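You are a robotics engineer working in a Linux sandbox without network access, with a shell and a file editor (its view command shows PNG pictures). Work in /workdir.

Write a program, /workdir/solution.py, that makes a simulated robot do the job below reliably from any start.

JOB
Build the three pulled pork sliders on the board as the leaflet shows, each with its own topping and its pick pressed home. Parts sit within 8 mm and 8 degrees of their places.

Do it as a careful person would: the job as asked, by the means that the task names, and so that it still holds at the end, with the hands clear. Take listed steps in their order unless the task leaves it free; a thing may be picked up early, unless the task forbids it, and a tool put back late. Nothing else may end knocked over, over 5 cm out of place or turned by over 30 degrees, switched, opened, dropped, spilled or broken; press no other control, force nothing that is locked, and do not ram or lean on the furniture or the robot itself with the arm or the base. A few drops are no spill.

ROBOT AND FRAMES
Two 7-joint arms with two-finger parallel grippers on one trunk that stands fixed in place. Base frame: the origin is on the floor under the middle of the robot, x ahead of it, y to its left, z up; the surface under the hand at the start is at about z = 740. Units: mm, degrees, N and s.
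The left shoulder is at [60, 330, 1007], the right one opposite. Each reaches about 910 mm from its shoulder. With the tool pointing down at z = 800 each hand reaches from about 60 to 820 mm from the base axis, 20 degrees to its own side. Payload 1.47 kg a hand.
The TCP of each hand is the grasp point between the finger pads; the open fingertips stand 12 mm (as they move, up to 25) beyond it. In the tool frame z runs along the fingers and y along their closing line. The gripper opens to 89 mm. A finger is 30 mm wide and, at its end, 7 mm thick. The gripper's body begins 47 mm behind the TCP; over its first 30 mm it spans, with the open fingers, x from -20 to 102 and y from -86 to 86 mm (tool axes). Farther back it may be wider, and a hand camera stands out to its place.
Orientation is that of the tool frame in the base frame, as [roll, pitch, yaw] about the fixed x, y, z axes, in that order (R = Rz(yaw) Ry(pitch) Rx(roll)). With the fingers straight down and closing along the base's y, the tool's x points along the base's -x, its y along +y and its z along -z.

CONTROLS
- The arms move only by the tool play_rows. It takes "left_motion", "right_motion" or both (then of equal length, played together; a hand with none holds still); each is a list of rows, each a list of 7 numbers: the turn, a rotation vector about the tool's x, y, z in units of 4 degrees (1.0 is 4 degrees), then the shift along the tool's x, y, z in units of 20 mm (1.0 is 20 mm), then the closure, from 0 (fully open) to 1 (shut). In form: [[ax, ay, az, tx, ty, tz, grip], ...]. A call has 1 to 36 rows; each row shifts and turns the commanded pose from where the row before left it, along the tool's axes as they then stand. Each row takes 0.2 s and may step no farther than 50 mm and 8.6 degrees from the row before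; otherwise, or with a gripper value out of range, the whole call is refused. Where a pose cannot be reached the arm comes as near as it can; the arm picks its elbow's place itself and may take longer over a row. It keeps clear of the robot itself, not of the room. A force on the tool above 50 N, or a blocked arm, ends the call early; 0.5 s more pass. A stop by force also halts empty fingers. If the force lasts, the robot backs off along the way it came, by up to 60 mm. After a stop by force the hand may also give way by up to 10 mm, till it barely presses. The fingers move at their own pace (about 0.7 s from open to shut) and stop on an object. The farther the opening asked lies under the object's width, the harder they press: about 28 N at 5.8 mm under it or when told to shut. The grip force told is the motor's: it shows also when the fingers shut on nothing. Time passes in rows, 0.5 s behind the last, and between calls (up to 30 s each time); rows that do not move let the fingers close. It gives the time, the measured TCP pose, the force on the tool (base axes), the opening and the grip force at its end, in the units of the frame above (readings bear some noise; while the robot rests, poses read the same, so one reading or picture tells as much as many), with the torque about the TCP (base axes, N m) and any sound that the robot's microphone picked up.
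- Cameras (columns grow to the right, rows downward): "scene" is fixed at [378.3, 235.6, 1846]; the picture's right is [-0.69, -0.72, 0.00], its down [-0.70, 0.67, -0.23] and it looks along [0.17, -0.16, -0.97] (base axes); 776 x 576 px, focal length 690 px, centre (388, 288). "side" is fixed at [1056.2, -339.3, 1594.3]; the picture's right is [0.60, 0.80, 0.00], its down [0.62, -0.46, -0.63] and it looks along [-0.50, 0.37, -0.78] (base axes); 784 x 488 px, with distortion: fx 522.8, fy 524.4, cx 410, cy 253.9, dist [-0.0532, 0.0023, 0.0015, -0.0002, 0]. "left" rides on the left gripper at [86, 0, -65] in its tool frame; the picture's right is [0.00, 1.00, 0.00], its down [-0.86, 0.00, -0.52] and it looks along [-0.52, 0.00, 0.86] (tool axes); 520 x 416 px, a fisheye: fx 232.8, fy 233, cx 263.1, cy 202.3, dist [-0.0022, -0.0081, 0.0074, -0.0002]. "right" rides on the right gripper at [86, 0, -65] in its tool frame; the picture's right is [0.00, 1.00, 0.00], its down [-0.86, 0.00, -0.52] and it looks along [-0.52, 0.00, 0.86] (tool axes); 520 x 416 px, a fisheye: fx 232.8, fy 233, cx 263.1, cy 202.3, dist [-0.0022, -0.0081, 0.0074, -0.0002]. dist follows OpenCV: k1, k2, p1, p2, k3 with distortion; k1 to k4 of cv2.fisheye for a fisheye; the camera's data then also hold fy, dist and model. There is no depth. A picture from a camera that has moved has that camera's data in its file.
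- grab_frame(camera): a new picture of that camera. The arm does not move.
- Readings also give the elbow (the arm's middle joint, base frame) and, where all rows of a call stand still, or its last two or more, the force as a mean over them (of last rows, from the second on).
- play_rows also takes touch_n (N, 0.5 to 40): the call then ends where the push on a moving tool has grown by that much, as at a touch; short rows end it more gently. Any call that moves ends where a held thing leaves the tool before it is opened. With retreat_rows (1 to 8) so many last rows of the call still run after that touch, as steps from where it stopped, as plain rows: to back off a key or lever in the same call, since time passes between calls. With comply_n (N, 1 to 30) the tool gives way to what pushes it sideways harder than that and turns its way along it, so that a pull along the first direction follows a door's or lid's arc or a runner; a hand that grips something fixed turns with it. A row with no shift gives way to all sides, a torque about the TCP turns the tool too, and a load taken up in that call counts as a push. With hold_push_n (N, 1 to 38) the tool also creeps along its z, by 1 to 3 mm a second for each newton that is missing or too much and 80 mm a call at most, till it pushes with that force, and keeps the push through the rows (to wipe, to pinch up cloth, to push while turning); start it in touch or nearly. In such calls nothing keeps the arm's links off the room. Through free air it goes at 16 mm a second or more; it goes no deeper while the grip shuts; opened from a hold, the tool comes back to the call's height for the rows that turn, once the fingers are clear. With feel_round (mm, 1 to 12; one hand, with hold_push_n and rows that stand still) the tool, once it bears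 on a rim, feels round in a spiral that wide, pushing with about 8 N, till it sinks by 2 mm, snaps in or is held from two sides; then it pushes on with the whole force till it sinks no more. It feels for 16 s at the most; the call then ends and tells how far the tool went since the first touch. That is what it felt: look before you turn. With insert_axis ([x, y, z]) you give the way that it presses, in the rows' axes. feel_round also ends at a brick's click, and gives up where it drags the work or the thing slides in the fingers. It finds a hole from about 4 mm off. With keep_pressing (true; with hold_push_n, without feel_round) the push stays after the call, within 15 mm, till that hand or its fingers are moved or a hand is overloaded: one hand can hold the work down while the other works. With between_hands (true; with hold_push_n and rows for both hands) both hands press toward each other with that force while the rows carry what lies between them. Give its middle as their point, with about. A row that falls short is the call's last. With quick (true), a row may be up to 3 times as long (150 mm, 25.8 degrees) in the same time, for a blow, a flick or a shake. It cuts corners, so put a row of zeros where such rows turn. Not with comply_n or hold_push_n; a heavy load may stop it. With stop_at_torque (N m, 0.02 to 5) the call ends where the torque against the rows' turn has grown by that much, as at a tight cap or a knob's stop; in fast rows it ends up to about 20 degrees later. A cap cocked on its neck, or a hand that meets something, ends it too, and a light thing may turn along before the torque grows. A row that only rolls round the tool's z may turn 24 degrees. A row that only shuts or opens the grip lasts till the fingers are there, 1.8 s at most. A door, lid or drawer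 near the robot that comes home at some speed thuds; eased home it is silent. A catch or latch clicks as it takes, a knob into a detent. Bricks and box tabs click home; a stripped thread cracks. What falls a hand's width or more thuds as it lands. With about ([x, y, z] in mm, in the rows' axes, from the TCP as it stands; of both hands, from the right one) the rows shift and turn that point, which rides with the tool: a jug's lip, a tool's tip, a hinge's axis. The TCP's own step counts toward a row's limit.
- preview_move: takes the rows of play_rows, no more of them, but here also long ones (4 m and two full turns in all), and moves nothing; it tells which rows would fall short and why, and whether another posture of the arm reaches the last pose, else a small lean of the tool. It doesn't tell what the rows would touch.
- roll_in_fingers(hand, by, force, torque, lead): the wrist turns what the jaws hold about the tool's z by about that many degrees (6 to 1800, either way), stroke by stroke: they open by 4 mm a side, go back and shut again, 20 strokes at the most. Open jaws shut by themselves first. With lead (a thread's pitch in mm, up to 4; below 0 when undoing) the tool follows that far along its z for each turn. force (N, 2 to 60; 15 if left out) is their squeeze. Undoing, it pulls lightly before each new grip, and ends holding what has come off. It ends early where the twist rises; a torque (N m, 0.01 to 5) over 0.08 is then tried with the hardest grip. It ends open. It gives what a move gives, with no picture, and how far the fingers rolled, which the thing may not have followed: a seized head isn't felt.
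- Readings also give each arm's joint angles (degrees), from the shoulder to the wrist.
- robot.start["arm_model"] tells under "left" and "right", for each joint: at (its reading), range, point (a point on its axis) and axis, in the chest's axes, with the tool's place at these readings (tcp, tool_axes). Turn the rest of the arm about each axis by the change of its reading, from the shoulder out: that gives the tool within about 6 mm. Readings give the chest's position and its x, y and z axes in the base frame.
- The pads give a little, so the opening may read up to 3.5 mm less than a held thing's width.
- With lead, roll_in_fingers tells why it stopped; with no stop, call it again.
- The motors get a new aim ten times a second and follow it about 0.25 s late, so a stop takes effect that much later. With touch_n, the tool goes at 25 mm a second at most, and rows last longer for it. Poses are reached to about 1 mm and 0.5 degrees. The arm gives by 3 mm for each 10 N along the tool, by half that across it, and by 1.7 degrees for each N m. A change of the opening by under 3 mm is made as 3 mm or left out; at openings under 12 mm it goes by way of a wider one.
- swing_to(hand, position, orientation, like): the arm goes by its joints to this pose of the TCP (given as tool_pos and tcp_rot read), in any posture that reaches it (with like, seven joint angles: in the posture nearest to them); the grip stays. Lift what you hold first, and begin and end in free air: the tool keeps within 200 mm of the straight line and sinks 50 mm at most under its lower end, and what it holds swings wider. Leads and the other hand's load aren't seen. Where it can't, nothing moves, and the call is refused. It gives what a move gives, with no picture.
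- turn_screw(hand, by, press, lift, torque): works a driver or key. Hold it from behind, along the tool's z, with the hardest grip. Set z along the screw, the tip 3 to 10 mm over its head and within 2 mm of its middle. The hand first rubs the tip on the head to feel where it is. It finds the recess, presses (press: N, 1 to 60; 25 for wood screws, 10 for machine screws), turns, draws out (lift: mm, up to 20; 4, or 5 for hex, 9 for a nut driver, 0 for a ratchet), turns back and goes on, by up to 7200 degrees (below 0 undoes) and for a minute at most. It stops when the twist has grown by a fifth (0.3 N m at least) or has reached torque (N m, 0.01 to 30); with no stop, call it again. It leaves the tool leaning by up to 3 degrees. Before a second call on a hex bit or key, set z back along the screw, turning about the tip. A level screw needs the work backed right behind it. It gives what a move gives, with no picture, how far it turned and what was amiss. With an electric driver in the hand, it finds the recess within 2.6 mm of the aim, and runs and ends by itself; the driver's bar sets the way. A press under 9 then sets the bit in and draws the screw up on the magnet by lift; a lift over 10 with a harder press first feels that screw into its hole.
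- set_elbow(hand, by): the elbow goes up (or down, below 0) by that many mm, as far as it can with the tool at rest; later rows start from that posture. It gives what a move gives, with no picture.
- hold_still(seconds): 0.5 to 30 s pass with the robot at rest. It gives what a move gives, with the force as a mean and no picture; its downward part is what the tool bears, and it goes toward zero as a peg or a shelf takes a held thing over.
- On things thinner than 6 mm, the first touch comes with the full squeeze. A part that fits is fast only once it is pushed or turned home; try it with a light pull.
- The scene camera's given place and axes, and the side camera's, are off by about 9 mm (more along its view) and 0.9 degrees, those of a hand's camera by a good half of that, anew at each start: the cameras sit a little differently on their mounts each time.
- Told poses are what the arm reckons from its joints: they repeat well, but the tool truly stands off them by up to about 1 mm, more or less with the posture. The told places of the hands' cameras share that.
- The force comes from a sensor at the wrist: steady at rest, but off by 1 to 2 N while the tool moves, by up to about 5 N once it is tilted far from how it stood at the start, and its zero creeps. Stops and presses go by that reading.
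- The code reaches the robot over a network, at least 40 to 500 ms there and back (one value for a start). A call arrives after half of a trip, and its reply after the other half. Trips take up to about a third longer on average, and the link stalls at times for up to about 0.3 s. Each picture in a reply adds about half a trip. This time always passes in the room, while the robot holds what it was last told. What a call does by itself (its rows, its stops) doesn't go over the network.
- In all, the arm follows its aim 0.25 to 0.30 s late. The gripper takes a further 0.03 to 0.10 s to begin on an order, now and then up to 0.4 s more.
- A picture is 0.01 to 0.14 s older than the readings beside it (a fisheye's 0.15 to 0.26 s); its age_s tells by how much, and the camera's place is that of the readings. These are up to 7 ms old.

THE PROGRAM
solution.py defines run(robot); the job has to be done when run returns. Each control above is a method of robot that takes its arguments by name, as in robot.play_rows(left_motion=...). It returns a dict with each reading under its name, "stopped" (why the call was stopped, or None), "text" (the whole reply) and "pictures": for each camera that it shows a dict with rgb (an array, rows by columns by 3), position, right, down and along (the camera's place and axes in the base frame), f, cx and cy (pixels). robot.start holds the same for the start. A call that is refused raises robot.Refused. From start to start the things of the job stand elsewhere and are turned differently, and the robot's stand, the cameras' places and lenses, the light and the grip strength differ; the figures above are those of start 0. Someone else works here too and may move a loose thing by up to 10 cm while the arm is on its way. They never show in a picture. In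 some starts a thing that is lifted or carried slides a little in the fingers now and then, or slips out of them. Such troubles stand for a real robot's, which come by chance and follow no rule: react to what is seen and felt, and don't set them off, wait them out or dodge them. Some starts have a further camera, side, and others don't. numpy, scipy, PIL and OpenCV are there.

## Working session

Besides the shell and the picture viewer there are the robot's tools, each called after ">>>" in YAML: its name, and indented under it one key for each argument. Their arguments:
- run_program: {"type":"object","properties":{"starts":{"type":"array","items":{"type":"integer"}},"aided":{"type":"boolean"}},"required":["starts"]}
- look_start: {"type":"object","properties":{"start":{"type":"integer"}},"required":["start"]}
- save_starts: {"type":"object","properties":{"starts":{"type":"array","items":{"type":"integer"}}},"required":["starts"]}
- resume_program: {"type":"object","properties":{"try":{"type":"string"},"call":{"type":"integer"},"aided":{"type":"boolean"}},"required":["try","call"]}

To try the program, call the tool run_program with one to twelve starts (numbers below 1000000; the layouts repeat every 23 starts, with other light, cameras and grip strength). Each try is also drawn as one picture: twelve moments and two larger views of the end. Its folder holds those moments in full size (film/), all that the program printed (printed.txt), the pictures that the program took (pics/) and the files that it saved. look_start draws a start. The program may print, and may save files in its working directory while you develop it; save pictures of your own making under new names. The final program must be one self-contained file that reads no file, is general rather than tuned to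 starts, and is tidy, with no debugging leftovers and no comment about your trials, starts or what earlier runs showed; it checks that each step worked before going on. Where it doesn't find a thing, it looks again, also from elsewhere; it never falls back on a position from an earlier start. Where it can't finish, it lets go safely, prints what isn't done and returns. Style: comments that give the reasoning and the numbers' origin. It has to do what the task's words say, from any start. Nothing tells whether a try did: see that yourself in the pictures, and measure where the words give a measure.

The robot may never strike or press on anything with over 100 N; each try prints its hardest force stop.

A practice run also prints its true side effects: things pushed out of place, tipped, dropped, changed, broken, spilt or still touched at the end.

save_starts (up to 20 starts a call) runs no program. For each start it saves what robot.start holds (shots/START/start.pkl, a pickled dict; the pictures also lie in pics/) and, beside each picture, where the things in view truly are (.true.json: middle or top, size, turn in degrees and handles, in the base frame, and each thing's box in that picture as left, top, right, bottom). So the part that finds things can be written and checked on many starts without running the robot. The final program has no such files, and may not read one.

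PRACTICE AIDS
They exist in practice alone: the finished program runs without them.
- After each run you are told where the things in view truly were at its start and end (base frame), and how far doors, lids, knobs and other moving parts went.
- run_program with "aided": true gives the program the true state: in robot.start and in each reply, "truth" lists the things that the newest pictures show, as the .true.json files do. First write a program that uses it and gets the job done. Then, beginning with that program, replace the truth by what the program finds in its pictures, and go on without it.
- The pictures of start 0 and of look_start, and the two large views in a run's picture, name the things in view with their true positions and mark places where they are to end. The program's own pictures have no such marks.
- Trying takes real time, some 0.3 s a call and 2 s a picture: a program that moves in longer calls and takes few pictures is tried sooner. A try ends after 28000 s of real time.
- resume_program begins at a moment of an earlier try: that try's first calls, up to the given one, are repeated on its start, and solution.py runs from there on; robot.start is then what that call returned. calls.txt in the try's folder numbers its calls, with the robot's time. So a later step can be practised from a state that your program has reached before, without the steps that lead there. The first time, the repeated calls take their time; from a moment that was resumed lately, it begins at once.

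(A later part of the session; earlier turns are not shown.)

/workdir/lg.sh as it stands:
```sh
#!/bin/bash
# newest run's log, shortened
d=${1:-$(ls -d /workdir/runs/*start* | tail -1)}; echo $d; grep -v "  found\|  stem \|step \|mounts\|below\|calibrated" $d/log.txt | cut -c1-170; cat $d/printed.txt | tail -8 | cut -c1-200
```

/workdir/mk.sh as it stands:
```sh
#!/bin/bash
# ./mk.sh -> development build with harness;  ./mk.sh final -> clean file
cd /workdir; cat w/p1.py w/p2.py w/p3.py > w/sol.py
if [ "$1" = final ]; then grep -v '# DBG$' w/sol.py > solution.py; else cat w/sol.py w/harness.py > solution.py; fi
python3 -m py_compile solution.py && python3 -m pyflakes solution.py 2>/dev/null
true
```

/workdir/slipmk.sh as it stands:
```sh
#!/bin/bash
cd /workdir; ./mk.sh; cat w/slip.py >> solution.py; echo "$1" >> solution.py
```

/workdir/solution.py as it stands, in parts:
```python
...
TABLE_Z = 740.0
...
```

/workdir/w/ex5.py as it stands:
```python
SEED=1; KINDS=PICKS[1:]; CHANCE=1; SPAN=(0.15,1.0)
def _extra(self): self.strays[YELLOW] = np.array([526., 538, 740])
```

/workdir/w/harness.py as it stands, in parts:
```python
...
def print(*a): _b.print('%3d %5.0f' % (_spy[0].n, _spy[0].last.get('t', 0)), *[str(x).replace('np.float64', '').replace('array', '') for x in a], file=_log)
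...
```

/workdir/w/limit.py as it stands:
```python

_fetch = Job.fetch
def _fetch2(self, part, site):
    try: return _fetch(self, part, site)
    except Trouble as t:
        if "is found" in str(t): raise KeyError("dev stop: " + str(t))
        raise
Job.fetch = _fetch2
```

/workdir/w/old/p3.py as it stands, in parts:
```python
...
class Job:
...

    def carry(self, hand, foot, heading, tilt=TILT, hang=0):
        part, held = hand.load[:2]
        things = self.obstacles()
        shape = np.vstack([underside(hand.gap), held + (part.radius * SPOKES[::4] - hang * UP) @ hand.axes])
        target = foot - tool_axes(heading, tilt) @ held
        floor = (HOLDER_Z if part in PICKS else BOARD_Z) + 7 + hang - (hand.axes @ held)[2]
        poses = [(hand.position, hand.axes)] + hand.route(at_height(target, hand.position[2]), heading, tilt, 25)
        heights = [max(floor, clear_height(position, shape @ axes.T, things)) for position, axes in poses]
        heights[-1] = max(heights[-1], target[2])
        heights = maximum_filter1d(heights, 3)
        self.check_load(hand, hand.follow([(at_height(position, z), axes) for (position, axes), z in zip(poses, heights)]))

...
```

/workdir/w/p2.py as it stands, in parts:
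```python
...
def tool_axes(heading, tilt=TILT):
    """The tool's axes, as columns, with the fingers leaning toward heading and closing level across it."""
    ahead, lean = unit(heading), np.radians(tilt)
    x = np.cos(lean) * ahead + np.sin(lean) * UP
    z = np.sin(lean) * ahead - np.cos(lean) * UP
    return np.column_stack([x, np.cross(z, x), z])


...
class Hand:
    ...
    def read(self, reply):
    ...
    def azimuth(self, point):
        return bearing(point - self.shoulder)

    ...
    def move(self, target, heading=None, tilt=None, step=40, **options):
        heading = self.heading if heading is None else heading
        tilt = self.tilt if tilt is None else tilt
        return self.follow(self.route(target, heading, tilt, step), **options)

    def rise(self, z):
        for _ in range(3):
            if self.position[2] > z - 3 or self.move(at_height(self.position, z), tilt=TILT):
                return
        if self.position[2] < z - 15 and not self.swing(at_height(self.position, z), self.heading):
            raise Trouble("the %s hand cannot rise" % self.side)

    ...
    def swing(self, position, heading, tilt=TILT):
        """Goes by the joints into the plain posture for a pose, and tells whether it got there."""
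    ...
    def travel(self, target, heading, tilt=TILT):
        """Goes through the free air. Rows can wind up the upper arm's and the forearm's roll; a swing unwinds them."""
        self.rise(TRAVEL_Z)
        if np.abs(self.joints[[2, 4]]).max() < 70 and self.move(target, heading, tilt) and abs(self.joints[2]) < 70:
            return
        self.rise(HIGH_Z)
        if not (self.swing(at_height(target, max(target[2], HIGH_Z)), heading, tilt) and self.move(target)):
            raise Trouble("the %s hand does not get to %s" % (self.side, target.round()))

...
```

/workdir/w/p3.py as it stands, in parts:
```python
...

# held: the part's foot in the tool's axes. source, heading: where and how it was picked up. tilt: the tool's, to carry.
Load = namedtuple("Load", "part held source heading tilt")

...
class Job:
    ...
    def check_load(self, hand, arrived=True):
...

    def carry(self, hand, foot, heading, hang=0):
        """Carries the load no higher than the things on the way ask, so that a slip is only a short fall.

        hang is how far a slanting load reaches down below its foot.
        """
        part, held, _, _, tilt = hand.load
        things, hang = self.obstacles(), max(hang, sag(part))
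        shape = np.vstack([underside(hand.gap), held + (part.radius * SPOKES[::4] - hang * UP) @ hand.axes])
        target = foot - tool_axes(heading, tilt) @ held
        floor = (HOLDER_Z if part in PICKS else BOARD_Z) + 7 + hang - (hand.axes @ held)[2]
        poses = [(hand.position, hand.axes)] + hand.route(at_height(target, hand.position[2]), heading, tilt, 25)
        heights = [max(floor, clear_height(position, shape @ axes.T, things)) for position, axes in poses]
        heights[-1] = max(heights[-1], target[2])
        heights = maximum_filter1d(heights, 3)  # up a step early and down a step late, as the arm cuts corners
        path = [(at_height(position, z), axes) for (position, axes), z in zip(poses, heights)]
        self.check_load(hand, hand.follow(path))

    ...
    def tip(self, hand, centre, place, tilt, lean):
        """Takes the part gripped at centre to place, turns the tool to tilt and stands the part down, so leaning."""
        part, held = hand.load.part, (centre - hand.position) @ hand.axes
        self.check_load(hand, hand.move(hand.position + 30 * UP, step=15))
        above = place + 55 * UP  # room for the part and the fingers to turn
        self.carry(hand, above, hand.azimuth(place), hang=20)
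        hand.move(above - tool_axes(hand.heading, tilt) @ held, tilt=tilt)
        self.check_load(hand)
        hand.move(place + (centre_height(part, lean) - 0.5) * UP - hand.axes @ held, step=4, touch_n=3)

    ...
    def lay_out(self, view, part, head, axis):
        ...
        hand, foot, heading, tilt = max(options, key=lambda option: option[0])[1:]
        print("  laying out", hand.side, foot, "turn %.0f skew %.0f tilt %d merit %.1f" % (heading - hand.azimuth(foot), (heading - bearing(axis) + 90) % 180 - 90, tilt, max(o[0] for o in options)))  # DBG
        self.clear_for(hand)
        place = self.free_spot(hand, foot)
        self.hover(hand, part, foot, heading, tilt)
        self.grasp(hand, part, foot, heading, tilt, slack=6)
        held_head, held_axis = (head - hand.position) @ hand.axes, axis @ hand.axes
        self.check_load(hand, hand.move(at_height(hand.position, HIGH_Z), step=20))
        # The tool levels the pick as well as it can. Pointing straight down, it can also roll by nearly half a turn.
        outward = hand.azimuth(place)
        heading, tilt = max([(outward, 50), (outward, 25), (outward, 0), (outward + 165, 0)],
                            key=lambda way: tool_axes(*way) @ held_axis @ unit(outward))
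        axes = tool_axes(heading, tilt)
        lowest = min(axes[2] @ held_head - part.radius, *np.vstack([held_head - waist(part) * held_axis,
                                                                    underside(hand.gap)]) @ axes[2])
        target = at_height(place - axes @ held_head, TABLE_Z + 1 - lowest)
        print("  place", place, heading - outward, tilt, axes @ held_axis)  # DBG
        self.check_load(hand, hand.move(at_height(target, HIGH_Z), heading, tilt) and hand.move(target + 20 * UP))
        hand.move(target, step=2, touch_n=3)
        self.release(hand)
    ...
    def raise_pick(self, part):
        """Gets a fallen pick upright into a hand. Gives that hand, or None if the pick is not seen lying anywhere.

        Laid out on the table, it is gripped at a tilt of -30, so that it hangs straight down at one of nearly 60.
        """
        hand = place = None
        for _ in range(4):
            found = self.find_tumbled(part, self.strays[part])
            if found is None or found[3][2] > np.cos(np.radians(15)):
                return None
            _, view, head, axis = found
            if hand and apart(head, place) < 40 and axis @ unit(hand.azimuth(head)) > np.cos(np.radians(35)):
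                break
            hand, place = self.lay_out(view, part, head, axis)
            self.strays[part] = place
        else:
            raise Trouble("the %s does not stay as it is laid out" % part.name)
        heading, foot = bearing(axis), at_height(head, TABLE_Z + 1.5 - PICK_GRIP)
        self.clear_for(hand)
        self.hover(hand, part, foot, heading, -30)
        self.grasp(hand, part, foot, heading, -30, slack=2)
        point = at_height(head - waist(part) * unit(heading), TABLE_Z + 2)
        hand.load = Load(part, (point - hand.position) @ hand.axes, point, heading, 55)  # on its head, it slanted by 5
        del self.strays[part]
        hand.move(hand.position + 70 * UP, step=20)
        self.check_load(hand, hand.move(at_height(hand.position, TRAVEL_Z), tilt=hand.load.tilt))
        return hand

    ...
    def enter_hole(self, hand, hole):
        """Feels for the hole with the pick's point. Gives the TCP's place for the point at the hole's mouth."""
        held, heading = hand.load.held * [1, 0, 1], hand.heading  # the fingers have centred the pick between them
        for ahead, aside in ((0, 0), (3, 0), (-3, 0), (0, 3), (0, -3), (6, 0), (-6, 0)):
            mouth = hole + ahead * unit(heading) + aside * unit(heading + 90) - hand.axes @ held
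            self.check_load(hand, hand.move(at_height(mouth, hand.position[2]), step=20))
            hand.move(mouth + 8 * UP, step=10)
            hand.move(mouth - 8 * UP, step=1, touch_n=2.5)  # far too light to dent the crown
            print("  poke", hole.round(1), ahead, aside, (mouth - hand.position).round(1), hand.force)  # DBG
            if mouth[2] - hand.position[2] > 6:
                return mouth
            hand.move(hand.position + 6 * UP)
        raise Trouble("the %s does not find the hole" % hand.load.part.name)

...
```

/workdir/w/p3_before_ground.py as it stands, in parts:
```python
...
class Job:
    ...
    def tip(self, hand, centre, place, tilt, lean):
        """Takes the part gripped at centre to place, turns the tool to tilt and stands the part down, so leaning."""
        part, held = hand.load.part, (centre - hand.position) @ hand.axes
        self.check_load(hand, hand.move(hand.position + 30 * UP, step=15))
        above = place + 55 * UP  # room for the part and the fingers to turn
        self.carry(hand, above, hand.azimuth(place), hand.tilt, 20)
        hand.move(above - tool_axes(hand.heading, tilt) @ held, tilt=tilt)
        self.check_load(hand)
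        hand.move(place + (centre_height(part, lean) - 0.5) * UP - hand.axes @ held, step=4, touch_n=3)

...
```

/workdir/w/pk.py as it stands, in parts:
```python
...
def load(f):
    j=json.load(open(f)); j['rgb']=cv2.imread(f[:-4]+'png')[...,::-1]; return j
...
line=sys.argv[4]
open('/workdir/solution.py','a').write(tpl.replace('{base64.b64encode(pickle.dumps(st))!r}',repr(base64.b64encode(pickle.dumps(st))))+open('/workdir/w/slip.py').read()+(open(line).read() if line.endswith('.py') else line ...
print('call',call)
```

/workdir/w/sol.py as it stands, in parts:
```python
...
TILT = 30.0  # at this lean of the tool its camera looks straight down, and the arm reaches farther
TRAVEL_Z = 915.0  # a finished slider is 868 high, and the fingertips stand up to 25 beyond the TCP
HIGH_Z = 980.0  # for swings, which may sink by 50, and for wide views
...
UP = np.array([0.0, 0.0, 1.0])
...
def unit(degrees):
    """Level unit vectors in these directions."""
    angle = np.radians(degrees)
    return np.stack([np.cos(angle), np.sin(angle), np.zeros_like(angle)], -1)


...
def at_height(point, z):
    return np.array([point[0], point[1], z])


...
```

```bash
cd /workdir && ./lg.sh | head -90
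```

```text
/workdir/runs/094_start336
298   546   tumbled [526.1 539.2 747.1] lean 175 towards 119 score 0.49
298   546   laying out left [526.1 539.2 701.1] turn 0 skew 86 tilt 30 merit 5.8
305   565   grip 13.7 27.8 [-0.5 -0.3 -0.4]
306   568   place [457.3 541.3 740. ] 165.0 0 [ 0.5  0.  -0.9]
307   571    >> heard: thud
307   571    >> stopped in row 10 (left hand): the held thing left the tool; the commanded  (0.0, 20.2, [493.6, 539.7, 978.7])
310   575 Setback: the yellow pick slipped out of the fingers.
313   580    ~ AT yellow pick [503.0, 649.0, 742.0] tilt 74 pic 8
321   590   tumbled [503.3 630.1 747.7] lean 75 towards -88 score 0.84
321   590   laying out left [503.3 630.1 701.7] turn 80 skew 23 tilt 30 merit -7.8
328   609   grip 13.9 28.1 [ 0.1  0.9 -0.5]
329   612   place [525.9 537.4 740. ] 165.0 0 [ 0.7 -0.3  0.7]
337   631    ~ AT yellow pick [578.0, 577.0, 745.0] tilt 85 pic 15
345   641   tumbled [564.1 561.7 748.1] lean 83 towards -132 score 0.85
345   641   laying out left [564.1 561.7 702.1] turn 20 skew -3 tilt 30 merit 5.3
352   660   grip 13.7 28.1 [-0.2  0.  -0.7]
353   663   place [498.5 525.2 740. ] 165.0 0 [0.8 0.2 0.6]
361   683    ~ AT yellow pick [556.0, 533.0, 745.0] tilt 85 pic 22
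369   693   tumbled [534.6 530.7 746.2] lean 85 towards -171 score 0.86
369   693   laying out left [534.6 530.7 700.2] turn -10 skew 4 tilt 30 merit 5.6
376   711   grip 13.9 27.9 [-0.3 -0.6  2.1]
377   714   place [457.3 541.3 740. ] 165.0 0 [0.8 0.1 0.6]
385   735    ~ AT yellow pick [422.0, 529.0, 745.0] tilt 85 pic 29
393   746   tumbled [442.5 535.3 747.8] lean 83 towards 15 score 0.82
398   761   grip 13.9 28.0 [-0.2 -0.6 -0.4]
403   775    ~ held yellow pick [588.0, 87.0, 874.0] tilt 1 pic 35
403   775   site in doubt [ 531.7   41.7 -159.8]
406   779    !! refused swing_to it found no way there; nothing moved
406   779 Setback: the left hand does not get to [567.  94. 915.].
417   803    ~ AT yellow pick [475.0, 583.0, 745.0] tilt 85 pic 36
425   813   tumbled [458.6 570.4 746.7] lean 87 towards -142 score 0.85
425   813   laying out left [458.6 570.4 700.7] turn 0 skew -6 tilt 30 merit 5.8
432   831   grip 13.7 28.0 [-0.2 -0.4 -0.1]
433   834   place [539.2 504.4 740. ] 165.0 0 [0.8 0.2 0.5]
441   855    ~ AT yellow pick [515.0, 505.0, 745.0] tilt 85 pic 43
449   865   tumbled [535.8 506.5 747.6] lean 87 towards 3 score 0.84
454   881   grip 13.7 28.0 [-0.8 -0.9 -0.7]
459   894    ~ held yellow pick [580.0, 87.0, 873.0] tilt 1 pic 49
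459   894   site in doubt [ 528.    41.2 -159.8]
462   898    !! refused swing_to it found no way there; nothing moved
462   898 Setback: the left hand does not get to [564.  94. 915.].
471   916    ~ AT yellow pick [593.0, 500.0, 745.0] tilt 85 pic 50
479   926   tumbled [571.4 501.1 747.5] lean 85 towards 177 score 0.85
479   926   laying out left [571.4 501.1 701.5] turn -20 skew 1 tilt 30 merit 5.3
486   943   grip 13.7 27.7 [-0.8 -0.6 -0.6]
487   947   place [510.3 569.4 740. ] 165.0 0 [0.8 0.2 0.6]
495   968    ~ AT yellow pick [486.0, 564.0, 745.0] tilt 85 pic 57
503   978   tumbled [506.9 569.7 747.3] lean 85 towards 12 score 0.85
508   994   grip 13.9 27.7 [-0.8 -1.  -0.1]
513  1008    ~ held yellow pick [579.0, 88.0, 869.0] tilt 5 pic 63
513  1008   site in doubt [ 529.    41.2 -159.9]
516  1012    !! refused swing_to it found no way there; nothing moved
516  1012 Setback: the left hand does not get to [565.  94. 915.].
525  1030    ~ AT yellow pick [547.0, 548.0, 745.0] tilt 85 pic 64
533  1041   tumbled [526.4 551.1 747.7] lean 83 towards 174 score 0.85
533  1041   laying out left [526.4 551.1 701.7] turn -30 skew 1 tilt 30 merit 5.0
540  1060   grip 13.9 28.2 [-0.6 -0.8 -0.4]
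541  1063   place [492.6 454.  740. ] 165.0 0 [ 0.8 -0.   0.6]
549  1084    ~ AT yellow pick [545.0, 456.0, 745.0] tilt 85 pic 71
557  1094   tumbled [524.1 456.2 747. ] lean 85 towards -179 score 0.87
557  1094   laying out left [524.1 456.2 701. ] turn -10 skew 4 tilt 30 merit 5.6
564  1112   grip 13.9 28.2 [-0.5 -0.8 -0.5]
565  1115   place [525.9 537.4 740. ] 165.0 0 [0.8 0.1 0.6]
573  1136    ~ AT yellow pick [495.0, 528.0, 745.0] tilt 85 pic 78
581  1146   tumbled [515.3 535.6 747.8] lean 83 towards 17 score 0.83
586  1161   grip 13.9 27.5 [-0.9 -0.4 -0.5]
591  1174    ~ held yellow pick [577.0, 87.0, 872.0] tilt 1 pic 84
591  1174   site in doubt [ 529.    41.6 -159.8]
594  1179    !! refused swing_to it found no way there; nothing moved
594  1179 Setback: the left hand does not get to [565.  94. 915.].
605  1202    ~ AT yellow pick [557.0, 553.0, 745.0] tilt 85 pic 85
613  1212   tumbled [537.5 546.7 747.2] lean 85 towards -159 score 0.85
613  1212   laying out left [537.5 546.7 701.2] turn 0 skew 3 tilt 30 merit 5.9
620  1232   grip 13.9 27.6 [-0.5 -0.9 -0.6]
621  1235   place [471.1 513.  740. ] 165.0 0 [0.8 0.1 0.6]
629  1256    ~ AT yellow pick [535.0, 524.0, 745.0] tilt 85 pic 92
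637  1266   tumbled [514.7 521.7 746.9] lean 83 towards -173 score 0.88
637  1266   laying out left [514.7 521.7 700.9] turn -10 skew 5 tilt 30 merit 5.5
644  1284   grip 13.9 28.0 [-0.6 -0.5 -0.5]
645  1288   place [441.6 568.5 740. ] 165.0 0 [0.8 0.1 0.6]
653  1308    ~ AT yellow pick [415.0, 554.0, 745.0] tilt 85 pic 99
661  1319   tumbled [434.3 563.9 747.2] lean 89 towards 24 score 0.80
666  1335   grip 13.7 27.8 [-0.4 -0.6 -0.5]
671  1349    ~ held yellow pick [578.0, 87.0, 874.0] tilt 1 pic 105
671  1349   site in doubt [ 529.3   41.6 -159.8]
674  1354    !! refused swing_to it found no way there; nothing moved
674  1354 Setback: the left hand does not get to [565.  94. 915.].
685  1377    ~ AT yellow pick [486.0, 530.0, 745.0] tilt 85 pic 106
693  1388   tumbled [465.3 533.2 747. ] lean 85 towards 174 score 0.87
```

```bash
cd /workdir && python3 - <<'E'
def sub(s,a,b):
    assert s.count(a)==1,(s.count(a),a); return s.replace(a,b)
p=open('w/p2.py').read()
p=sub(p,'''        if not (self.swing(at_height(target, max(target[2], HIGH_Z)), heading, tilt) and self.move(target)):
''','''        print("  unwinding", self.joints, self.position, self.heading, self.tilt, target, heading)  # DBG
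        self.swing(at_height(target, max(target[2], HIGH_Z)), heading, tilt)
        if not self.move(target, heading, tilt):
''')
open('w/p2.py','w').write(p)
p=open('w/p3.py').read()
p=sub(p,"tilt: the tool's, to carry.","tilt: the tool's,\n# at which the part is upright.")
p=sub(p,'def carry(self, hand, foot, heading, hang=0):','def carry(self, hand, foot, heading, tilt=TILT, hang=0):')
p=sub(p,'        part, held, _, _, tilt = hand.load\n','        part, held = hand.load[:2]\n')
p=sub(p,'self.carry(hand, above, hand.azimuth(place), hang=20)','self.carry(hand, above, hand.azimuth(place), hand.tilt, 20)')
p=sub(p,'''        # The tool levels the pick as well as it can. Pointing straight down, it can also roll by nearly half a turn.
        outward = hand.azimuth(place)
        heading, tilt = max([(outward, 50), (outward, 25), (outward, 0), (outward + 165, 0)],
''','''        # The tool levels the pick as well as it can, so that it does not bounce. It can roll by nearly half a turn.
        outward = hand.azimuth(place)
        heading, tilt = max([(outward, 50), *product((outward, outward + 165), (0, 15, 30))],
''')
p=sub(p,'''        hand.move(hand.position + 70 * UP, step=20)
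        self.check_load(hand, hand.move(at_height(hand.position, TRAVEL_Z), tilt=hand.load.tilt))
''','''        hand.move(hand.position + 70 * UP, step=20)
        hand.rise(TRAVEL_Z)
''')
p=sub(p,'''        held, heading = hand.load.held * [1, 0, 1], hand.heading  # the fingers have centred the pick between them
''','''        heading, tilt = hand.heading, hand.load.tilt
        point = tool_axes(heading, tilt) @ (hand.load.held * [1, 0, 1])  # the fingers have centred the pick
''')
p=sub(p,'''aside * unit(heading + 90) - hand.axes @ held
            self.check_load(hand, hand.move(at_height(mouth, hand.position[2]), step=20))''','''aside * unit(heading + 90) - point
            self.check_load(hand, hand.move(at_height(mouth, hand.position[2]), heading, tilt, step=20))''')
open('w/p3.py','w').write(p)
open('w/limit.py','a').write('''
_letgo = Job.let_go; _count = []
def _letgo2(self, hand):
    _count.append(1)
    if len(_count) > 2 * LIMIT: raise KeyError("dev stop")
    return _letgo(self, hand)
Job.let_go = _letgo2
LIMIT = globals().get('LIMIT', 6)
''')
E
sed -i 's/526., 538, 740/556., 533, 740/' w/ex5.py; grep -n "^35[7-9]\|^36[01] " runs/094_start336/calls.txt; python3 w/pk.py 087_start336 359 auto w/ex5.py
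```

```text
357:357 675.0 s play_rows
358:358 677.1 s play_rows
359:359 681.5 s swing_to
360:360 683.2 s play_rows
361:361 683.6 s grab_frame
call 359
```

>>> resume_program:
  try: "094_start336"
  call: 359
  aided: true

```text
start 336: the program ran to its end; ended at 1121 s after 222 calls; force stops 0; side effects: none; picture: runs/095_start336/film.png
truly, at the start (base frame, mm): slider board middle [539.0, 40.0, 749.0], turned 20.0 degrees; bun bottom middle [663.0, 427.0, 752.0], turned -110.0 degrees; pulled pork portion middle [681.0, -236.0, 753.0], turned -79.0 degrees; coleslaw portion middle [520.0, -246.0, 749.0], turned -101.0 degrees; bun top middle [751.0, 395.0, 757.0], turned -110.0 degrees; bun bottom middle [634.0, 347.0, 752.0], turned -110.0 degrees; pulled pork portion middle [696.0, -320.0, 753.0], turned -79.0 degrees; pickle slice middle [506.0, -323.0, 749.0], turned -101.0 degrees; bun top middle [722.0, 315.0, 757.0], turned -110.0 degrees; bun bottom middle [605.0, 268.0, 752.0], turned -110.0 degrees; pulled pork portion middle [712.0, -404.0, 753.0], turned -79.0 degrees; onion slice middle [535.0, -169.0, 749.0], turned -101.0 degrees; bun top middle [694.0, 236.0, 757.0], turned -110.0 degrees; yellow pick middle [754.0, 54.0, 777.0], turned -85.0 degrees; green pick middle [758.0, 9.0, 777.0], turned -85.0 degrees; purple pick middle [750.0, 98.0, 777.0], turned -85.0 degrees
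truly, at the end (base frame, mm): slider board middle [539.0, 40.0, 749.0], turned 20.0 degrees; bun bottom middle [456.0, 9.0, 766.0], turned -157.0 degrees; pulled pork portion middle [621.0, 71.0, 783.0], turned -52.0 degrees; coleslaw portion middle [623.0, 71.0, 797.0], turned -76.0 degrees; bun top middle [453.0, 12.0, 815.0], turned -152.0 degrees; bun bottom middle [539.0, 41.0, 766.0], turned -143.0 degrees; pulled pork portion middle [539.0, 40.0, 783.0], turned -41.0 degrees; pickle slice middle [539.0, 39.0, 796.0], turned -64.0 degrees; bun top middle [538.0, 42.0, 815.0], turned -140.0 degrees; bun bottom middle [622.0, 72.0, 766.0], turned -127.0 degrees; pulled pork portion middle [457.0, 8.0, 783.0], turned -34.0 degrees; onion slice middle [458.0, 9.0, 797.0], turned -78.0 degrees; bun top middle [620.0, 72.0, 815.0], turned -126.0 degrees; yellow pick middle [620.0, 72.0, 838.0], turned -178.0 degrees; green pick middle [538.0, 42.0, 837.0], turned -23.0 degrees; purple pick middle [453.0, 12.0, 838.0], turned 75.0 degrees
```

```bash
cd /workdir && ./lg.sh | head -90
```

```text
/workdir/runs/095_start336
370   700   tumbled [432.6 582.2 746.8] lean 83 towards -115 score 0.85
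370   700   laying out left [432.6 582.2 700.8] turn 30 skew -0 tilt 30 merit 5.0
377   719   grip 13.7 28.1 [-1.  -0.3  1. ]
378   722   place [525.9 537.4 740. ] 165.0 30 [1.  0.2 0.1]
386   742    ~ AT yellow pick [505.0, 533.0, 745.0] tilt 85 pic 8
394   752   tumbled [525.4 537.4 748.5] lean 83 towards 9 score 0.86
399   768   grip 13.7 27.9 [-0.4 -0.4 -0.6]
404   781    ~ held yellow pick [600.0, 81.0, 867.0] tilt 27 pic 14
407   789   poke [622.4  71.4 829. ] 0 0 [-1.  -0.1  8. ] [-0.3 -0.8 -0.5]
415   802    >> heard: snap
415   802   pressed snap [-0.6 -0.4  9.7] -0.5 [ 0.   0.3 20.8]
417   806   short [ 0.1  0.4 -7.7] 7.711031059462848 [ 48.   14.  -22.8 123.   16.4  15.9 -12.3]
420   809    ~ AT yellow pick [620.0, 72.0, 838.0] tilt 0 pic 15
420   809   inspect 0 yellow pick [-1.9  0.7] swell 0.7 support 1.00
427   821   grip 13.7 27.7 [-0.4 -1.   0.4]
428   823 INJECT green pick 4 14
430   828   short [156.1 -37.6  -3.1] 160.63579693712722 [ 46.3  28.1 -20.8 103.6  22.9  21.1 -16.3]
433   831 Setback: the green pick slipped out of the fingers.
437   836    ~ AT green pick [649.0, 6.0, 756.0] tilt 60 pic 18
445   846   tumbled [635.8  14.8 766.4] lean 57 towards 147 score 0.73
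445   846   laying out left [635.8  14.8 720.4] turn 0 skew 4 tilt 0 merit -2.0
452   866   grip 13.9 27.9 [-0.7 -0.7 -0.4]
453   868   place [525.9 537.4 740. ] 165.0 30 [1.  0.1 0.1]
461   890    ~ AT green pick [506.0, 535.0, 745.0] tilt 85 pic 25
469   900   tumbled [526.8 538.4 749.1] lean 85 towards 7 score 0.79
474   913   grip 13.7 28.3 [-0.7 -0.8 -0.1]
479   926    ~ held green pick [520.0, 53.0, 870.0] tilt 27 pic 31
482   934   poke [539.9  40.9 829. ] 0 0 [-0.3  0.3  8.4] [-1.2 -0.8 -0.4]
492   949    >> heard: snap
492   949   pressed snap [-1.1  0.1 11.4] -0.4 [-0.1 -0.2 24.2]
494   953   short [-0.5  0.4 -8.3] 8.324662155306921 [ 37.2   3.2  -6.1 136.4   0.8  11.6  -0.2]
497   956    ~ AT green pick [538.0, 42.0, 837.0] tilt 0 pic 32
497   956   inspect 1 green pick [-1.7  1.7] swell 0.1 support 1.00
504   968   grip 13.9 28.5 [-0.5 -1.  -0.4]
505   970 INJECT purple pick 3 19
507   974   short [255.3  37.2  -1.8] 258.04651538864846 [ 29.6  26.   -7.4 104.6   8.6  20.   -6.1]
510   978 Setback: the purple pick slipped out of the fingers.
514   982    ~ AT purple pick [691.0, 83.0, 756.0] tilt 60 pic 35
522   992   tumbled [671.3  86.  767.9] lean 59 towards 172 score 0.75
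522   992   laying out left [671.3  86.  721.9] turn 0 skew -14 tilt 0 merit -0.0
529  1015   grip 13.9 28.3 [-0.7 -0.3 -0.5]
530  1018   place [525.9 537.4 740. ] 165.0 30 [0.9 0.4 0. ]
538  1040    ~ AT purple pick [504.0, 534.0, 745.0] tilt 85 pic 42
546  1050   tumbled [525.1 538.4 747.3] lean 83 towards 9 score 0.84
551  1065   grip 13.9 27.5 [-0.5 -0.7 -0.2]
556  1078    ~ held purple pick [438.0, 26.0, 873.0] tilt 25 pic 48
559  1087   poke [455.2  10.3 829. ] 0 0 [ 0.  -0.3  8.5] [-0.5 -0.7 -0.6]
569  1102    >> heard: snap
569  1102   pressed snap [-0.6 -0.3 10.6] -0.6 [-0.2 -0.1 24.1]
571  1106   short [-0.5  1.3 -6.4] 6.549809157525093 [ 41.8  -6.2  -3.1 146.9  -0.8  10.6   0.6]
574  1108    ~ AT bun top [453.0, 12.0, 815.0] tilt 0 pic 49
574  1108    ~ AT purple pick [453.0, 12.0, 838.0] tilt 0 pic 49
574  1108   inspect 2 purple pick [-3.2  2.3] swell 0.4 support 1.00
576  1111   inspect 0 yellow pick [-2.   0.8] swell 0.7 support 1.00
578  1114   inspect 1 green pick [-1.7  1.7] swell 0.1 support 1.00
580  1116   inspect 2 purple pick [-3.1  2.4] swell 0.4 support 1.00
580  1116 The three sliders are built.
```

```bash
cd /workdir && python3 - <<'E'
def sub(s,a,b):
    assert s.count(a)==1,(s.count(a),a); return s.replace(a,b)
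p=open('w/p3.py').read()
p=sub(p,'''unit(heading), TABLE_Z + 2)
        hand.load = Load(part, (point - hand.position) @ hand.axes, point, heading, 55)  # on its head, it slanted by 5
''','''unit(heading), TABLE_Z + 4)  # it rests on head and collar
        hand.load = Load(part, (point - hand.position) @ hand.axes, point, heading, 56)
''')
p=sub(p,"Laid out on the table, it is gripped at a tilt of -30, so that it hangs straight down at one of nearly 60.","Laid out on the table, it slants by 4. Gripped there at a tilt of -30, it hangs straight down at one of 56.")
open('w/p3.py','w').write(p)
E
./slipmk.sh "SEED=2; KINDS=PICKS; CHANCE=0.8; SPAN=(0.3,1.0); LIMIT=10"; cat w/limit.py >> solution.py
```

```text
(no output)
```

>>> run_program:
  starts: [348,349,350,351,352,353,354,355]
  aided: true

```text
start 348: the program ran to its end; ended at 901 s after 491 calls; force stops 0; side effects: none; picture: runs/096_start348/film.png
truly, at the start (base frame, mm): slider board middle [521.0, -33.0, 749.0], turned -31.0 degrees; bun bottom middle [590.0, 417.0, 752.0], turned -105.0 degrees; pulled pork portion middle [736.0, -242.0, 753.0], turned -91.0 degrees; coleslaw portion middle [591.0, -305.0, 749.0], turned -95.0 degrees; bun top middle [680.0, 393.0, 757.0], turned -105.0 degrees; bun bottom middle [568.0, 335.0, 752.0], turned -105.0 degrees; pulled pork portion middle [735.0, -327.0, 753.0], turned -91.0 degrees; pickle slice middle [585.0, -382.0, 749.0], turned -95.0 degrees; bun top middle [658.0, 311.0, 757.0], turned -105.0 degrees; bun bottom middle [545.0, 253.0, 752.0], turned -105.0 degrees; pulled pork portion middle [734.0, -412.0, 753.0], turned -91.0 degrees; onion slice middle [597.0, -227.0, 749.0], turned -95.0 degrees; bun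 top middle [636.0, 229.0, 757.0], turned -105.0 degrees; yellow pick middle [778.0, 17.0, 777.0], turned -87.0 degrees; green pick middle [781.0, -28.0, 777.0], turned -87.0 degrees; purple pick middle [776.0, 62.0, 777.0], turned -87.0 degrees
truly, at the end (base frame, mm): slider board middle [521.0, -33.0, 749.0], turned -31.0 degrees; bun bottom middle [444.0, 13.0, 766.0], turned -155.0 degrees; pulled pork portion middle [596.0, -79.0, 783.0], turned -76.0 degrees; coleslaw portion middle [444.0, 11.0, 797.0], turned -51.0 degrees; bun top middle [445.0, 10.0, 815.0], turned -164.0 degrees; bun bottom middle [520.0, -33.0, 766.0], turned -144.0 degrees; pulled pork portion middle [519.0, -34.0, 783.0], turned -58.0 degrees; pickle slice middle [520.0, -34.0, 796.0], turned -26.0 degrees; bun top middle [521.0, -33.0, 814.0], turned -140.0 degrees; bun bottom middle [597.0, -79.0, 766.0], turned -134.0 degrees; pulled pork portion middle [445.0, 10.0, 783.0], turned 32.0 degrees; onion slice middle [597.0, -78.0, 797.0], turned -80.0 degrees; bun top middle [599.0, -77.0, 815.0], turned -134.0 degrees; yellow pick middle [591.0, 15.0, 745.0], turned -113.0 degrees; green pick middle [521.0, -33.0, 837.0], turned -78.0 degrees; purple pick middle [599.0, -77.0, 838.0], turned 26.0 degrees

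start 349: the program ran to its end; ended at 674 s after 420 calls; force stops 0; side effects: none; picture: runs/096_start349/film.png
truly, at the start (base frame, mm): slider board middle [615.0, 73.0, 749.0], turned -169.0 degrees; bun bottom middle [552.0, 430.0, 752.0], turned -92.0 degrees; pulled pork portion middle [711.0, -147.0, 753.0], turned -75.0 degrees; coleslaw portion middle [527.0, -235.0, 749.0], turned -72.0 degrees; bun top middle [646.0, 426.0, 757.0], turned -92.0 degrees; bun bottom middle [549.0, 345.0, 752.0], turned -92.0 degrees; pulled pork portion middle [733.0, -229.0, 753.0], turned -75.0 degrees; pickle slice middle [551.0, -309.0, 749.0], turned -72.0 degrees; bun top middle [643.0, 342.0, 757.0], turned -92.0 degrees; bun bottom middle [546.0, 260.0, 752.0], turned -92.0 degrees; pulled pork portion middle [755.0, -311.0, 753.0], turned -75.0 degrees; onion slice middle [503.0, -160.0, 749.0], turned -72.0 degrees; bun top middle [640.0, 257.0, 757.0], turned -92.0 degrees; yellow pick middle [803.0, 5.0, 777.0], turned -90.0 degrees; green pick middle [802.0, -40.0, 777.0], turned -90.0 degrees; purple pick middle [803.0, 50.0, 777.0], turned -90.0 degrees
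truly, at the end (base frame, mm): slider board middle [615.0, 73.0, 749.0], turned -169.0 degrees; bun bottom middle [528.0, 55.0, 766.0], turned -134.0 degrees; pulled pork portion middle [703.0, 81.0, 783.0], turned -56.0 degrees; coleslaw portion middle [700.0, 78.0, 797.0], turned -57.0 degrees; bun top middle [529.0, 53.0, 815.0], turned -131.0 degrees; bun bottom middle [614.0, 73.0, 766.0], turned -119.0 degrees; pulled pork portion middle [615.0, 72.0, 783.0], turned -46.0 degrees; pickle slice middle [615.0, 72.0, 797.0], turned -39.0 degrees; bun top middle [615.0, 72.0, 815.0], turned -118.0 degrees; bun bottom middle [706.0, 86.0, 766.0], turned -100.0 degrees; pulled pork portion middle [527.0, 56.0, 783.0], turned -38.0 degrees; onion slice middle [527.0, 56.0, 797.0], turned -54.0 degrees; bun top middle [685.0, 71.0, 815.0], turned -99.0 degrees; yellow pick middle [704.0, 132.0, 763.0], turned 63.0 degrees; green pick middle [802.0, -40.0, 777.0], turned -90.0 degrees; purple pick middle [803.0, 50.0, 777.0], turned -90.0 degrees

start 350: the program ran to its end; ended at 606 s after 376 calls; force stops 0; side effects: none; picture: runs/096_start350/film.png
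truly, at the start (base frame, mm): slider board middle [584.0, -6.0, 749.0], turned -54.0 degrees; bun bottom middle [588.0, 429.0, 752.0], turned -105.0 degrees; pulled pork portion middle [733.0, -227.0, 753.0], turned -95.0 degrees; coleslaw portion middle [579.0, -354.0, 749.0], turned -92.0 degrees; bun top middle [679.0, 406.0, 757.0], turned -105.0 degrees; bun bottom middle [566.0, 347.0, 752.0], turned -105.0 degrees; pulled pork portion middle [727.0, -312.0, 753.0], turned -95.0 degrees; pickle slice middle [576.0, -432.0, 749.0], turned -92.0 degrees; bun top middle [657.0, 323.0, 757.0], turned -105.0 degrees; bun bottom middle [545.0, 265.0, 752.0], turned -105.0 degrees; pulled pork portion middle [720.0, -397.0, 753.0], turned -95.0 degrees; onion slice middle [583.0, -276.0, 749.0], turned -92.0 degrees; bun top middle [636.0, 241.0, 757.0], turned -105.0 degrees; yellow pick middle [781.0, -36.0, 777.0], turned -90.0 degrees; green pick middle [781.0, -81.0, 777.0], turned -90.0 degrees; purple pick middle [781.0, 9.0, 777.0], turned -90.0 degrees
truly, at the end (base frame, mm): slider board middle [584.0, -6.0, 749.0], turned -54.0 degrees; bun bottom middle [530.0, 65.0, 766.0], turned -145.0 degrees; pulled pork portion middle [637.0, -77.0, 783.0], turned -79.0 degrees; coleslaw portion middle [530.0, 65.0, 797.0], turned -50.0 degrees; bun top middle [531.0, 66.0, 815.0], turned -141.0 degrees; bun bottom middle [577.0, -3.0, 766.0], turned -140.0 degrees; pulled pork portion middle [576.0, -3.0, 783.0], turned -66.0 degrees; pickle slice middle [577.0, -2.0, 797.0], turned -50.0 degrees; bun top middle [567.0, 7.0, 815.0], turned -137.0 degrees; bun bottom middle [637.0, -78.0, 766.0], turned -133.0 degrees; pulled pork portion middle [530.0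, 65.0, 783.0], turned -49.0 degrees; onion slice middle [640.0, -79.0, 797.0], turned -73.0 degrees; bun top middle [655.0, -92.0, 815.0], turned -132.0 degrees; yellow pick middle [781.0, -36.0, 777.0], turned -90.0 degrees; green pick middle [781.0, -81.0, 777.0], turned -90.0 degrees; purple pick middle [604.0, -55.0, 763.0], turned 146.0 degrees

start 351: the program ran to its end; ended at 788 s after 478 calls; force stops 0; side effects: none; picture: runs/096_start351/film.png
truly, at the start (base frame, mm): slider board middle [572.0, -55.0, 749.0], turned 151.0 degrees; bun bottom middle [582.0, 380.0, 752.0], turned -110.0 degrees; pulled pork portion middle [678.0, -319.0, 753.0], turned -92.0 degrees; coleslaw portion middle [481.0, -361.0, 749.0], turned -104.0 degrees; bun top middle [670.0, 349.0, 757.0], turned -110.0 degrees; bun bottom middle [553.0, 300.0, 752.0], turned -110.0 degrees; pulled pork portion middle [675.0, -404.0, 753.0], turned -92.0 degrees; pickle slice middle [462.0, -437.0, 749.0], turned -104.0 degrees; bun top middle [642.0, 269.0, 757.0], turned -110.0 degrees; bun bottom middle [525.0, 220.0, 752.0], turned -110.0 degrees; pulled pork portion middle [673.0, -489.0, 753.0], turned -92.0 degrees; onion slice middle [500.0, -286.0, 749.0], turned -104.0 degrees; bun top middle [613.0, 189.0, 757.0], turned -110.0 degrees; yellow pick middle [768.0, -33.0, 777.0], turned -90.0 degrees; green pick middle [768.0, -78.0, 777.0], turned -90.0 degrees; purple pick middle [768.0, 12.0, 777.0], turned -90.0 degrees
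truly, at the end (base frame, mm): slider board middle [571.0, -58.0, 749.0], turned 152.0 degrees; bun bottom middle [494.0, -16.0, 766.0], turned -153.0 degrees; pulled pork portion middle [648.0, -100.0, 783.0], turned -71.0 degrees; coleslaw portion middle [492.0, -16.0, 797.0], turned -63.0 degrees; bun top middle [493.0, -16.0, 815.0], turned -149.0 degrees; bun bottom middle [571.0, -58.0, 766.0], turned -142.0 degrees; pulled pork portion middle [571.0, -58.0, 783.0], turned -55.0 degrees; pickle slice middle [571.0, -59.0, 796.0], turned -61.0 degrees; bun top middle [573.0, -57.0, 815.0], turned -139.0 degrees; bun bottom middle [650.0, -100.0, 766.0], turned -133.0 degrees; pulled pork portion middle [493.0, -16.0, 783.0], turned -43.0 degrees; onion slice middle [650.0, -101.0, 797.0], turned -88.0 degrees; bun top middle [648.0, -98.0, 815.0], turned -132.0 degrees; yellow pick middle [493.0, -16.0, 838.0], turned -67.0 degrees; green pick middle [573.0, -57.0, 837.0], turned -81.0 degrees; purple pick middle [648.0, -98.0, 838.0], turned 62.0 degrees

start 352: the program ran to its end; ended at 750 s after 426 calls; force stops 0; side effects: none; picture: runs/096_start352/film.png
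truly, at the start (base frame, mm): slider board middle [537.0, 4.0, 749.0], turned -133.0 degrees; bun bottom middle [560.0, 425.0, 752.0], turned -69.0 degrees; pulled pork portion middle [700.0, -249.0, 753.0], turned -85.0 degrees; coleslaw portion middle [546.0, -307.0, 749.0], turned -92.0 degrees; bun top middle [648.0, 459.0, 757.0], turned -69.0 degrees; bun bottom middle [591.0, 345.0, 752.0], turned -69.0 degrees; pulled pork portion middle [707.0, -334.0, 753.0], turned -85.0 degrees; pickle slice middle [544.0, -385.0, 749.0], turned -92.0 degrees; bun top middle [679.0, 379.0, 757.0], turned -69.0 degrees; bun bottom middle [622.0, 266.0, 752.0], turned -69.0 degrees; pulled pork portion middle [713.0, -419.0, 753.0], turned -85.0 degrees; onion slice middle [549.0, -229.0, 749.0], turned -92.0 degrees; bun top middle [709.0, 300.0, 757.0], turned -69.0 degrees; yellow pick middle [743.0, 73.0, 777.0], turned -96.0 degrees; green pick middle [738.0, 28.0, 777.0], turned -96.0 degrees; purple pick middle [748.0, 118.0, 777.0], turned -96.0 degrees
truly, at the end (base frame, mm): slider board middle [539.0, 3.0, 749.0], turned -134.0 degrees; bun bottom middle [477.0, -60.0, 766.0], turned -133.0 degrees; pulled pork portion middle [599.0, 67.0, 783.0], turned -57.0 degrees; coleslaw portion middle [599.0, 67.0, 797.0], turned -59.0 degrees; bun top middle [478.0, -60.0, 815.0], turned -123.0 degrees; bun bottom middle [537.0, 4.0, 766.0], turned -91.0 degrees; pulled pork portion middle [537.0, 2.0, 783.0], turned -50.0 degrees; pickle slice middle [539.0, 4.0, 796.0], turned 23.0 degrees; bun top middle [540.0, 6.0, 815.0], turned -93.0 degrees; bun bottom middle [598.0, 68.0, 766.0], turned -89.0 degrees; pulled pork portion middle [477.0, -61.0, 783.0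], turned -46.0 degrees; onion slice middle [478.0, -61.0, 797.0], turned -71.0 degrees; bun top middle [599.0, 69.0, 815.0], turned -78.0 degrees; yellow pick middle [599.0, 69.0, 838.0], turned -102.0 degrees; green pick middle [540.0, 6.0, 837.0], turned 45.0 degrees; purple pick middle [478.0, -60.0, 838.0], turned -123.0 degrees

start 353: the program ran to its end; ended at 889 s after 450 calls; force stops 0; side effects: none; picture: runs/096_start353/film.png
truly, at the start (base frame, mm): slider board middle [505.0, 75.0, 749.0], turned 31.0 degrees; bun bottom middle [540.0, 455.0, 752.0], turned -74.0 degrees; pulled pork portion middle [662.0, -144.0, 753.0], turned -81.0 degrees; coleslaw portion middle [447.0, -207.0, 749.0], turned -61.0 degrees; bun top middle [631.0, 481.0, 757.0], turned -74.0 degrees; bun bottom middle [564.0, 374.0, 752.0], turned -74.0 degrees; pulled pork portion middle [674.0, -228.0, 753.0], turned -81.0 degrees; pickle slice middle [486.0, -275.0, 749.0], turned -61.0 degrees; bun top middle [654.0, 399.0, 757.0], turned -74.0 degrees; bun bottom middle [587.0, 292.0, 752.0], turned -74.0 degrees; pulled pork portion middle [687.0, -312.0, 753.0], turned -81.0 degrees; onion slice middle [409.0, -140.0, 749.0], turned -61.0 degrees; bun top middle [677.0, 318.0, 757.0], turned -74.0 degrees; yellow pick middle [733.0, 9.0, 777.0], turned -124.0 degrees; green pick middle [708.0, -28.0, 777.0], turned -124.0 degrees; purple pick middle [758.0, 47.0, 777.0], turned -124.0 degrees
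truly, at the end (base frame, mm): slider board middle [505.0, 75.0, 749.0], turned 31.0 degrees; bun bottom middle [427.0, 30.0, 766.0], turned -99.0 degrees; pulled pork portion middle [580.0, 122.0, 783.0], turned -58.0 degrees; coleslaw portion middle [580.0, 121.0, 797.0], turned -37.0 degrees; bun top middle [429.0, 30.0, 815.0], turned -129.0 degrees; bun bottom middle [504.0, 74.0, 766.0], turned -93.0 degrees; pulled pork portion middle [504.0, 75.0, 783.0], turned -50.0 degrees; pickle slice middle [505.0, 75.0, 797.0], turned -25.0 degrees; bun top middle [504.0, 76.0, 815.0], turned -109.0 degrees; bun bottom middle [581.0, 120.0, 766.0], turned -78.0 degrees; pulled pork portion middle [428.0, 30.0, 783.0], turned -36.0 degrees; onion slice middle [430.0, 29.0, 797.0], turned -44.0 degrees; bun top middle [580.0, 123.0, 815.0], turned -80.0 degrees; yellow pick middle [528.0, 40.0, 763.0], turned -79.0 degrees; green pick middle [708.0, -28.0, 777.0], turned -124.0 degrees; purple pick middle [758.0, 47.0, 777.0], turned -124.0 degrees

start 354: the program crashed; ended at 1325 s after 747 calls; force stops 0; side effects: ws pork1 is still touched; picture: runs/096_start354/film.png
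truly, at the start (base frame, mm): slider board middle [656.0, 12.0, 749.0], turned -93.0 degrees; bun bottom middle [589.0, 447.0, 752.0], turned -106.0 degrees; pulled pork portion middle [757.0, -260.0, 753.0], turned -101.0 degrees; coleslaw portion middle [542.0, -308.0, 749.0], turned -87.0 degrees; bun top middle [680.0, 422.0, 757.0], turned -106.0 degrees; bun bottom middle [566.0, 365.0, 752.0], turned -106.0 degrees; pulled pork portion middle [741.0, -343.0, 753.0], turned -101.0 degrees; pickle slice middle [546.0, -385.0, 749.0], turned -87.0 degrees; bun top middle [657.0, 340.0, 757.0], turned -106.0 degrees; bun bottom middle [544.0, 283.0, 752.0], turned -106.0 degrees; pulled pork portion middle [725.0, -427.0, 753.0], turned -101.0 degrees; onion slice middle [537.0, -230.0, 749.0], turned -87.0 degrees; bun top middle [634.0, 258.0, 757.0], turned -106.0 degrees; yellow pick middle [798.0, -113.0, 777.0], turned -76.0 degrees; green pick middle [808.0, -157.0, 777.0], turned -76.0 degrees; purple pick middle [787.0, -70.0, 777.0], turned -76.0 degrees
truly, at the end (base frame, mm): slider board middle [656.0, 12.0, 749.0], turned -93.0 degrees; bun bottom middle [636.0, -113.0, 765.0], turned -166.0 degrees; pulled pork portion middle [663.0, 99.0, 783.0], turned -69.0 degrees; coleslaw portion middle [661.0, 101.0, 797.0], turned -54.0 degrees; bun top middle [612.0, -321.0, 756.0], turned 109.0 degrees; bun bottom middle [538.0, -544.0, 748.0], turned 141.0 degrees; pulled pork portion middle [611.0, -13.0, 895.0], turned -162.0 degrees; pickle slice middle [484.0, 553.0, 745.0], turned 39.0 degrees; bun top middle [470.0, -15.0, 753.0], turned 63.0 degrees; bun bottom middle [661.0, 100.0, 766.0], turned -120.0 degrees; pulled pork portion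 middle [636.0, -110.0, 781.0], turned -82.0 degrees; onion slice middle [636.0, -113.0, 795.0], turned -158.0 degrees; bun top middle [662.0, 100.0, 815.0], turned -122.0 degrees; yellow pick middle [662.0, 100.0, 838.0], turned 112.0 degrees; green pick middle [391.0, -13.0, 745.0], turned -118.0 degrees; purple pick middle [787.0, -70.0, 777.0], turned -76.0 degrees
Traceback (most recent call last):
  File "solution.py", line 1463, in build
    (self.pin if step[0] in PICKS else self.seat)(*step)
    ~~~~~~~~~~~~~~~~~~~~~~~~~~~~~~~~~~~~~~~~~~~~~^^^^^^^
  File "solution.py", line 1379, in seat
    view = self.present(hand, index)
  File "solution.py", line 1543, in _present2
    return _present(self, hand, index)
  File "solution.py", line 1153, in present
    self.inspect(hand, index)
    ~~~~~~~~~~~~^^^^^^^^^^^^^
  File "solution.py", line 901, in inspect
    raise Trouble("the %s of slider %d is not in its place" % (astray[0].name, index + 1))
<run_path>.Trouble: the bun bottom of slider 2 is not in its place

During handling of the above exception, another exception occurred:

Traceback (most recent call last):
  File "solution.py", line 1529, in run
    try: _run(_spy[0])
         ~~~~^^^^^^^^^
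  File "solution.py", line 1476, in run
    job.build()
    ~~~~~~~~~^^
  File "solution.py", line 1467, in build
    self.let_go(hand)
    ~~~~~~~~~~~^^^^^^
  File "solution.py", line 1565, in _letgo2
    if len(_count) > 2 * LIMIT: raise KeyError("dev stop")
                                ^^^^^^^^^^^^^^^^^^^^^^^^^^
KeyError: 'dev stop'

start 355: the program ran to its end; ended at 1098 s after 515 calls; force stops 0; side effects: none; picture: runs/096_start355/film.png
truly, at the start (base frame, mm): slider board middle [558.0, 47.0, 749.0], turned 56.0 degrees; bun bottom middle [501.0, 457.0, 752.0], turned -88.0 degrees; pulled pork portion middle [702.0, -194.0, 753.0], turned -85.0 degrees; coleslaw portion middle [520.0, -286.0, 749.0], turned -72.0 degrees; bun top middle [595.0, 460.0, 757.0], turned -88.0 degrees; bun bottom middle [503.0, 372.0, 752.0], turned -88.0 degrees; pulled pork portion middle [710.0, -279.0, 753.0], turned -85.0 degrees; pickle slice middle [544.0, -360.0, 749.0], turned -72.0 degrees; bun top middle [597.0, 375.0, 757.0], turned -88.0 degrees; bun bottom middle [506.0, 287.0, 752.0], turned -88.0 degrees; pulled pork portion middle [718.0, -363.0, 753.0], turned -85.0 degrees; onion slice middle [496.0, -212.0, 749.0], turned -72.0 degrees; bun top middle [600.0, 290.0, 757.0], turned -88.0 degrees; yellow pick middle [783.0, -20.0, 777.0], turned -89.0 degrees; green pick middle [783.0, -65.0, 777.0], turned -89.0 degrees; purple pick middle [782.0, 25.0, 777.0], turned -89.0 degrees
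truly, at the end (base frame, mm): slider board middle [558.0, 47.0, 749.0], turned 56.0 degrees; bun bottom middle [508.0, -25.0, 766.0], turned -142.0 degrees; pulled pork portion middle [609.0, 120.0, 783.0], turned -58.0 degrees; coleslaw portion middle [608.0, 119.0, 797.0], turned 29.0 degrees; bun top middle [509.0, -26.0, 815.0], turned -139.0 degrees; bun bottom middle [558.0, 47.0, 766.0], turned -128.0 degrees; pulled pork portion middle [556.0, 46.0, 783.0], turned -52.0 degrees; pickle slice middle [559.0, 46.0, 796.0], turned -62.0 degrees; bun top middle [560.0, 46.0, 814.0], turned -124.0 degrees; bun bottom middle [608.0, 119.0, 766.0], turned -103.0 degrees; pulled pork portion middle [508.0, -26.0, 783.0], turned -47.0 degrees; onion slice middle [509.0, -27.0, 797.0], turned -53.0 degrees; bun top middle [608.0, 119.0, 815.0], turned -104.0 degrees; yellow pick middle [608.0, 119.0, 838.0], turned 132.0 degrees; green pick middle [560.0, 46.0, 836.0], turned 52.0 degrees; purple pick middle [509.0, -26.0, 838.0], turned 23.0 degrees
```

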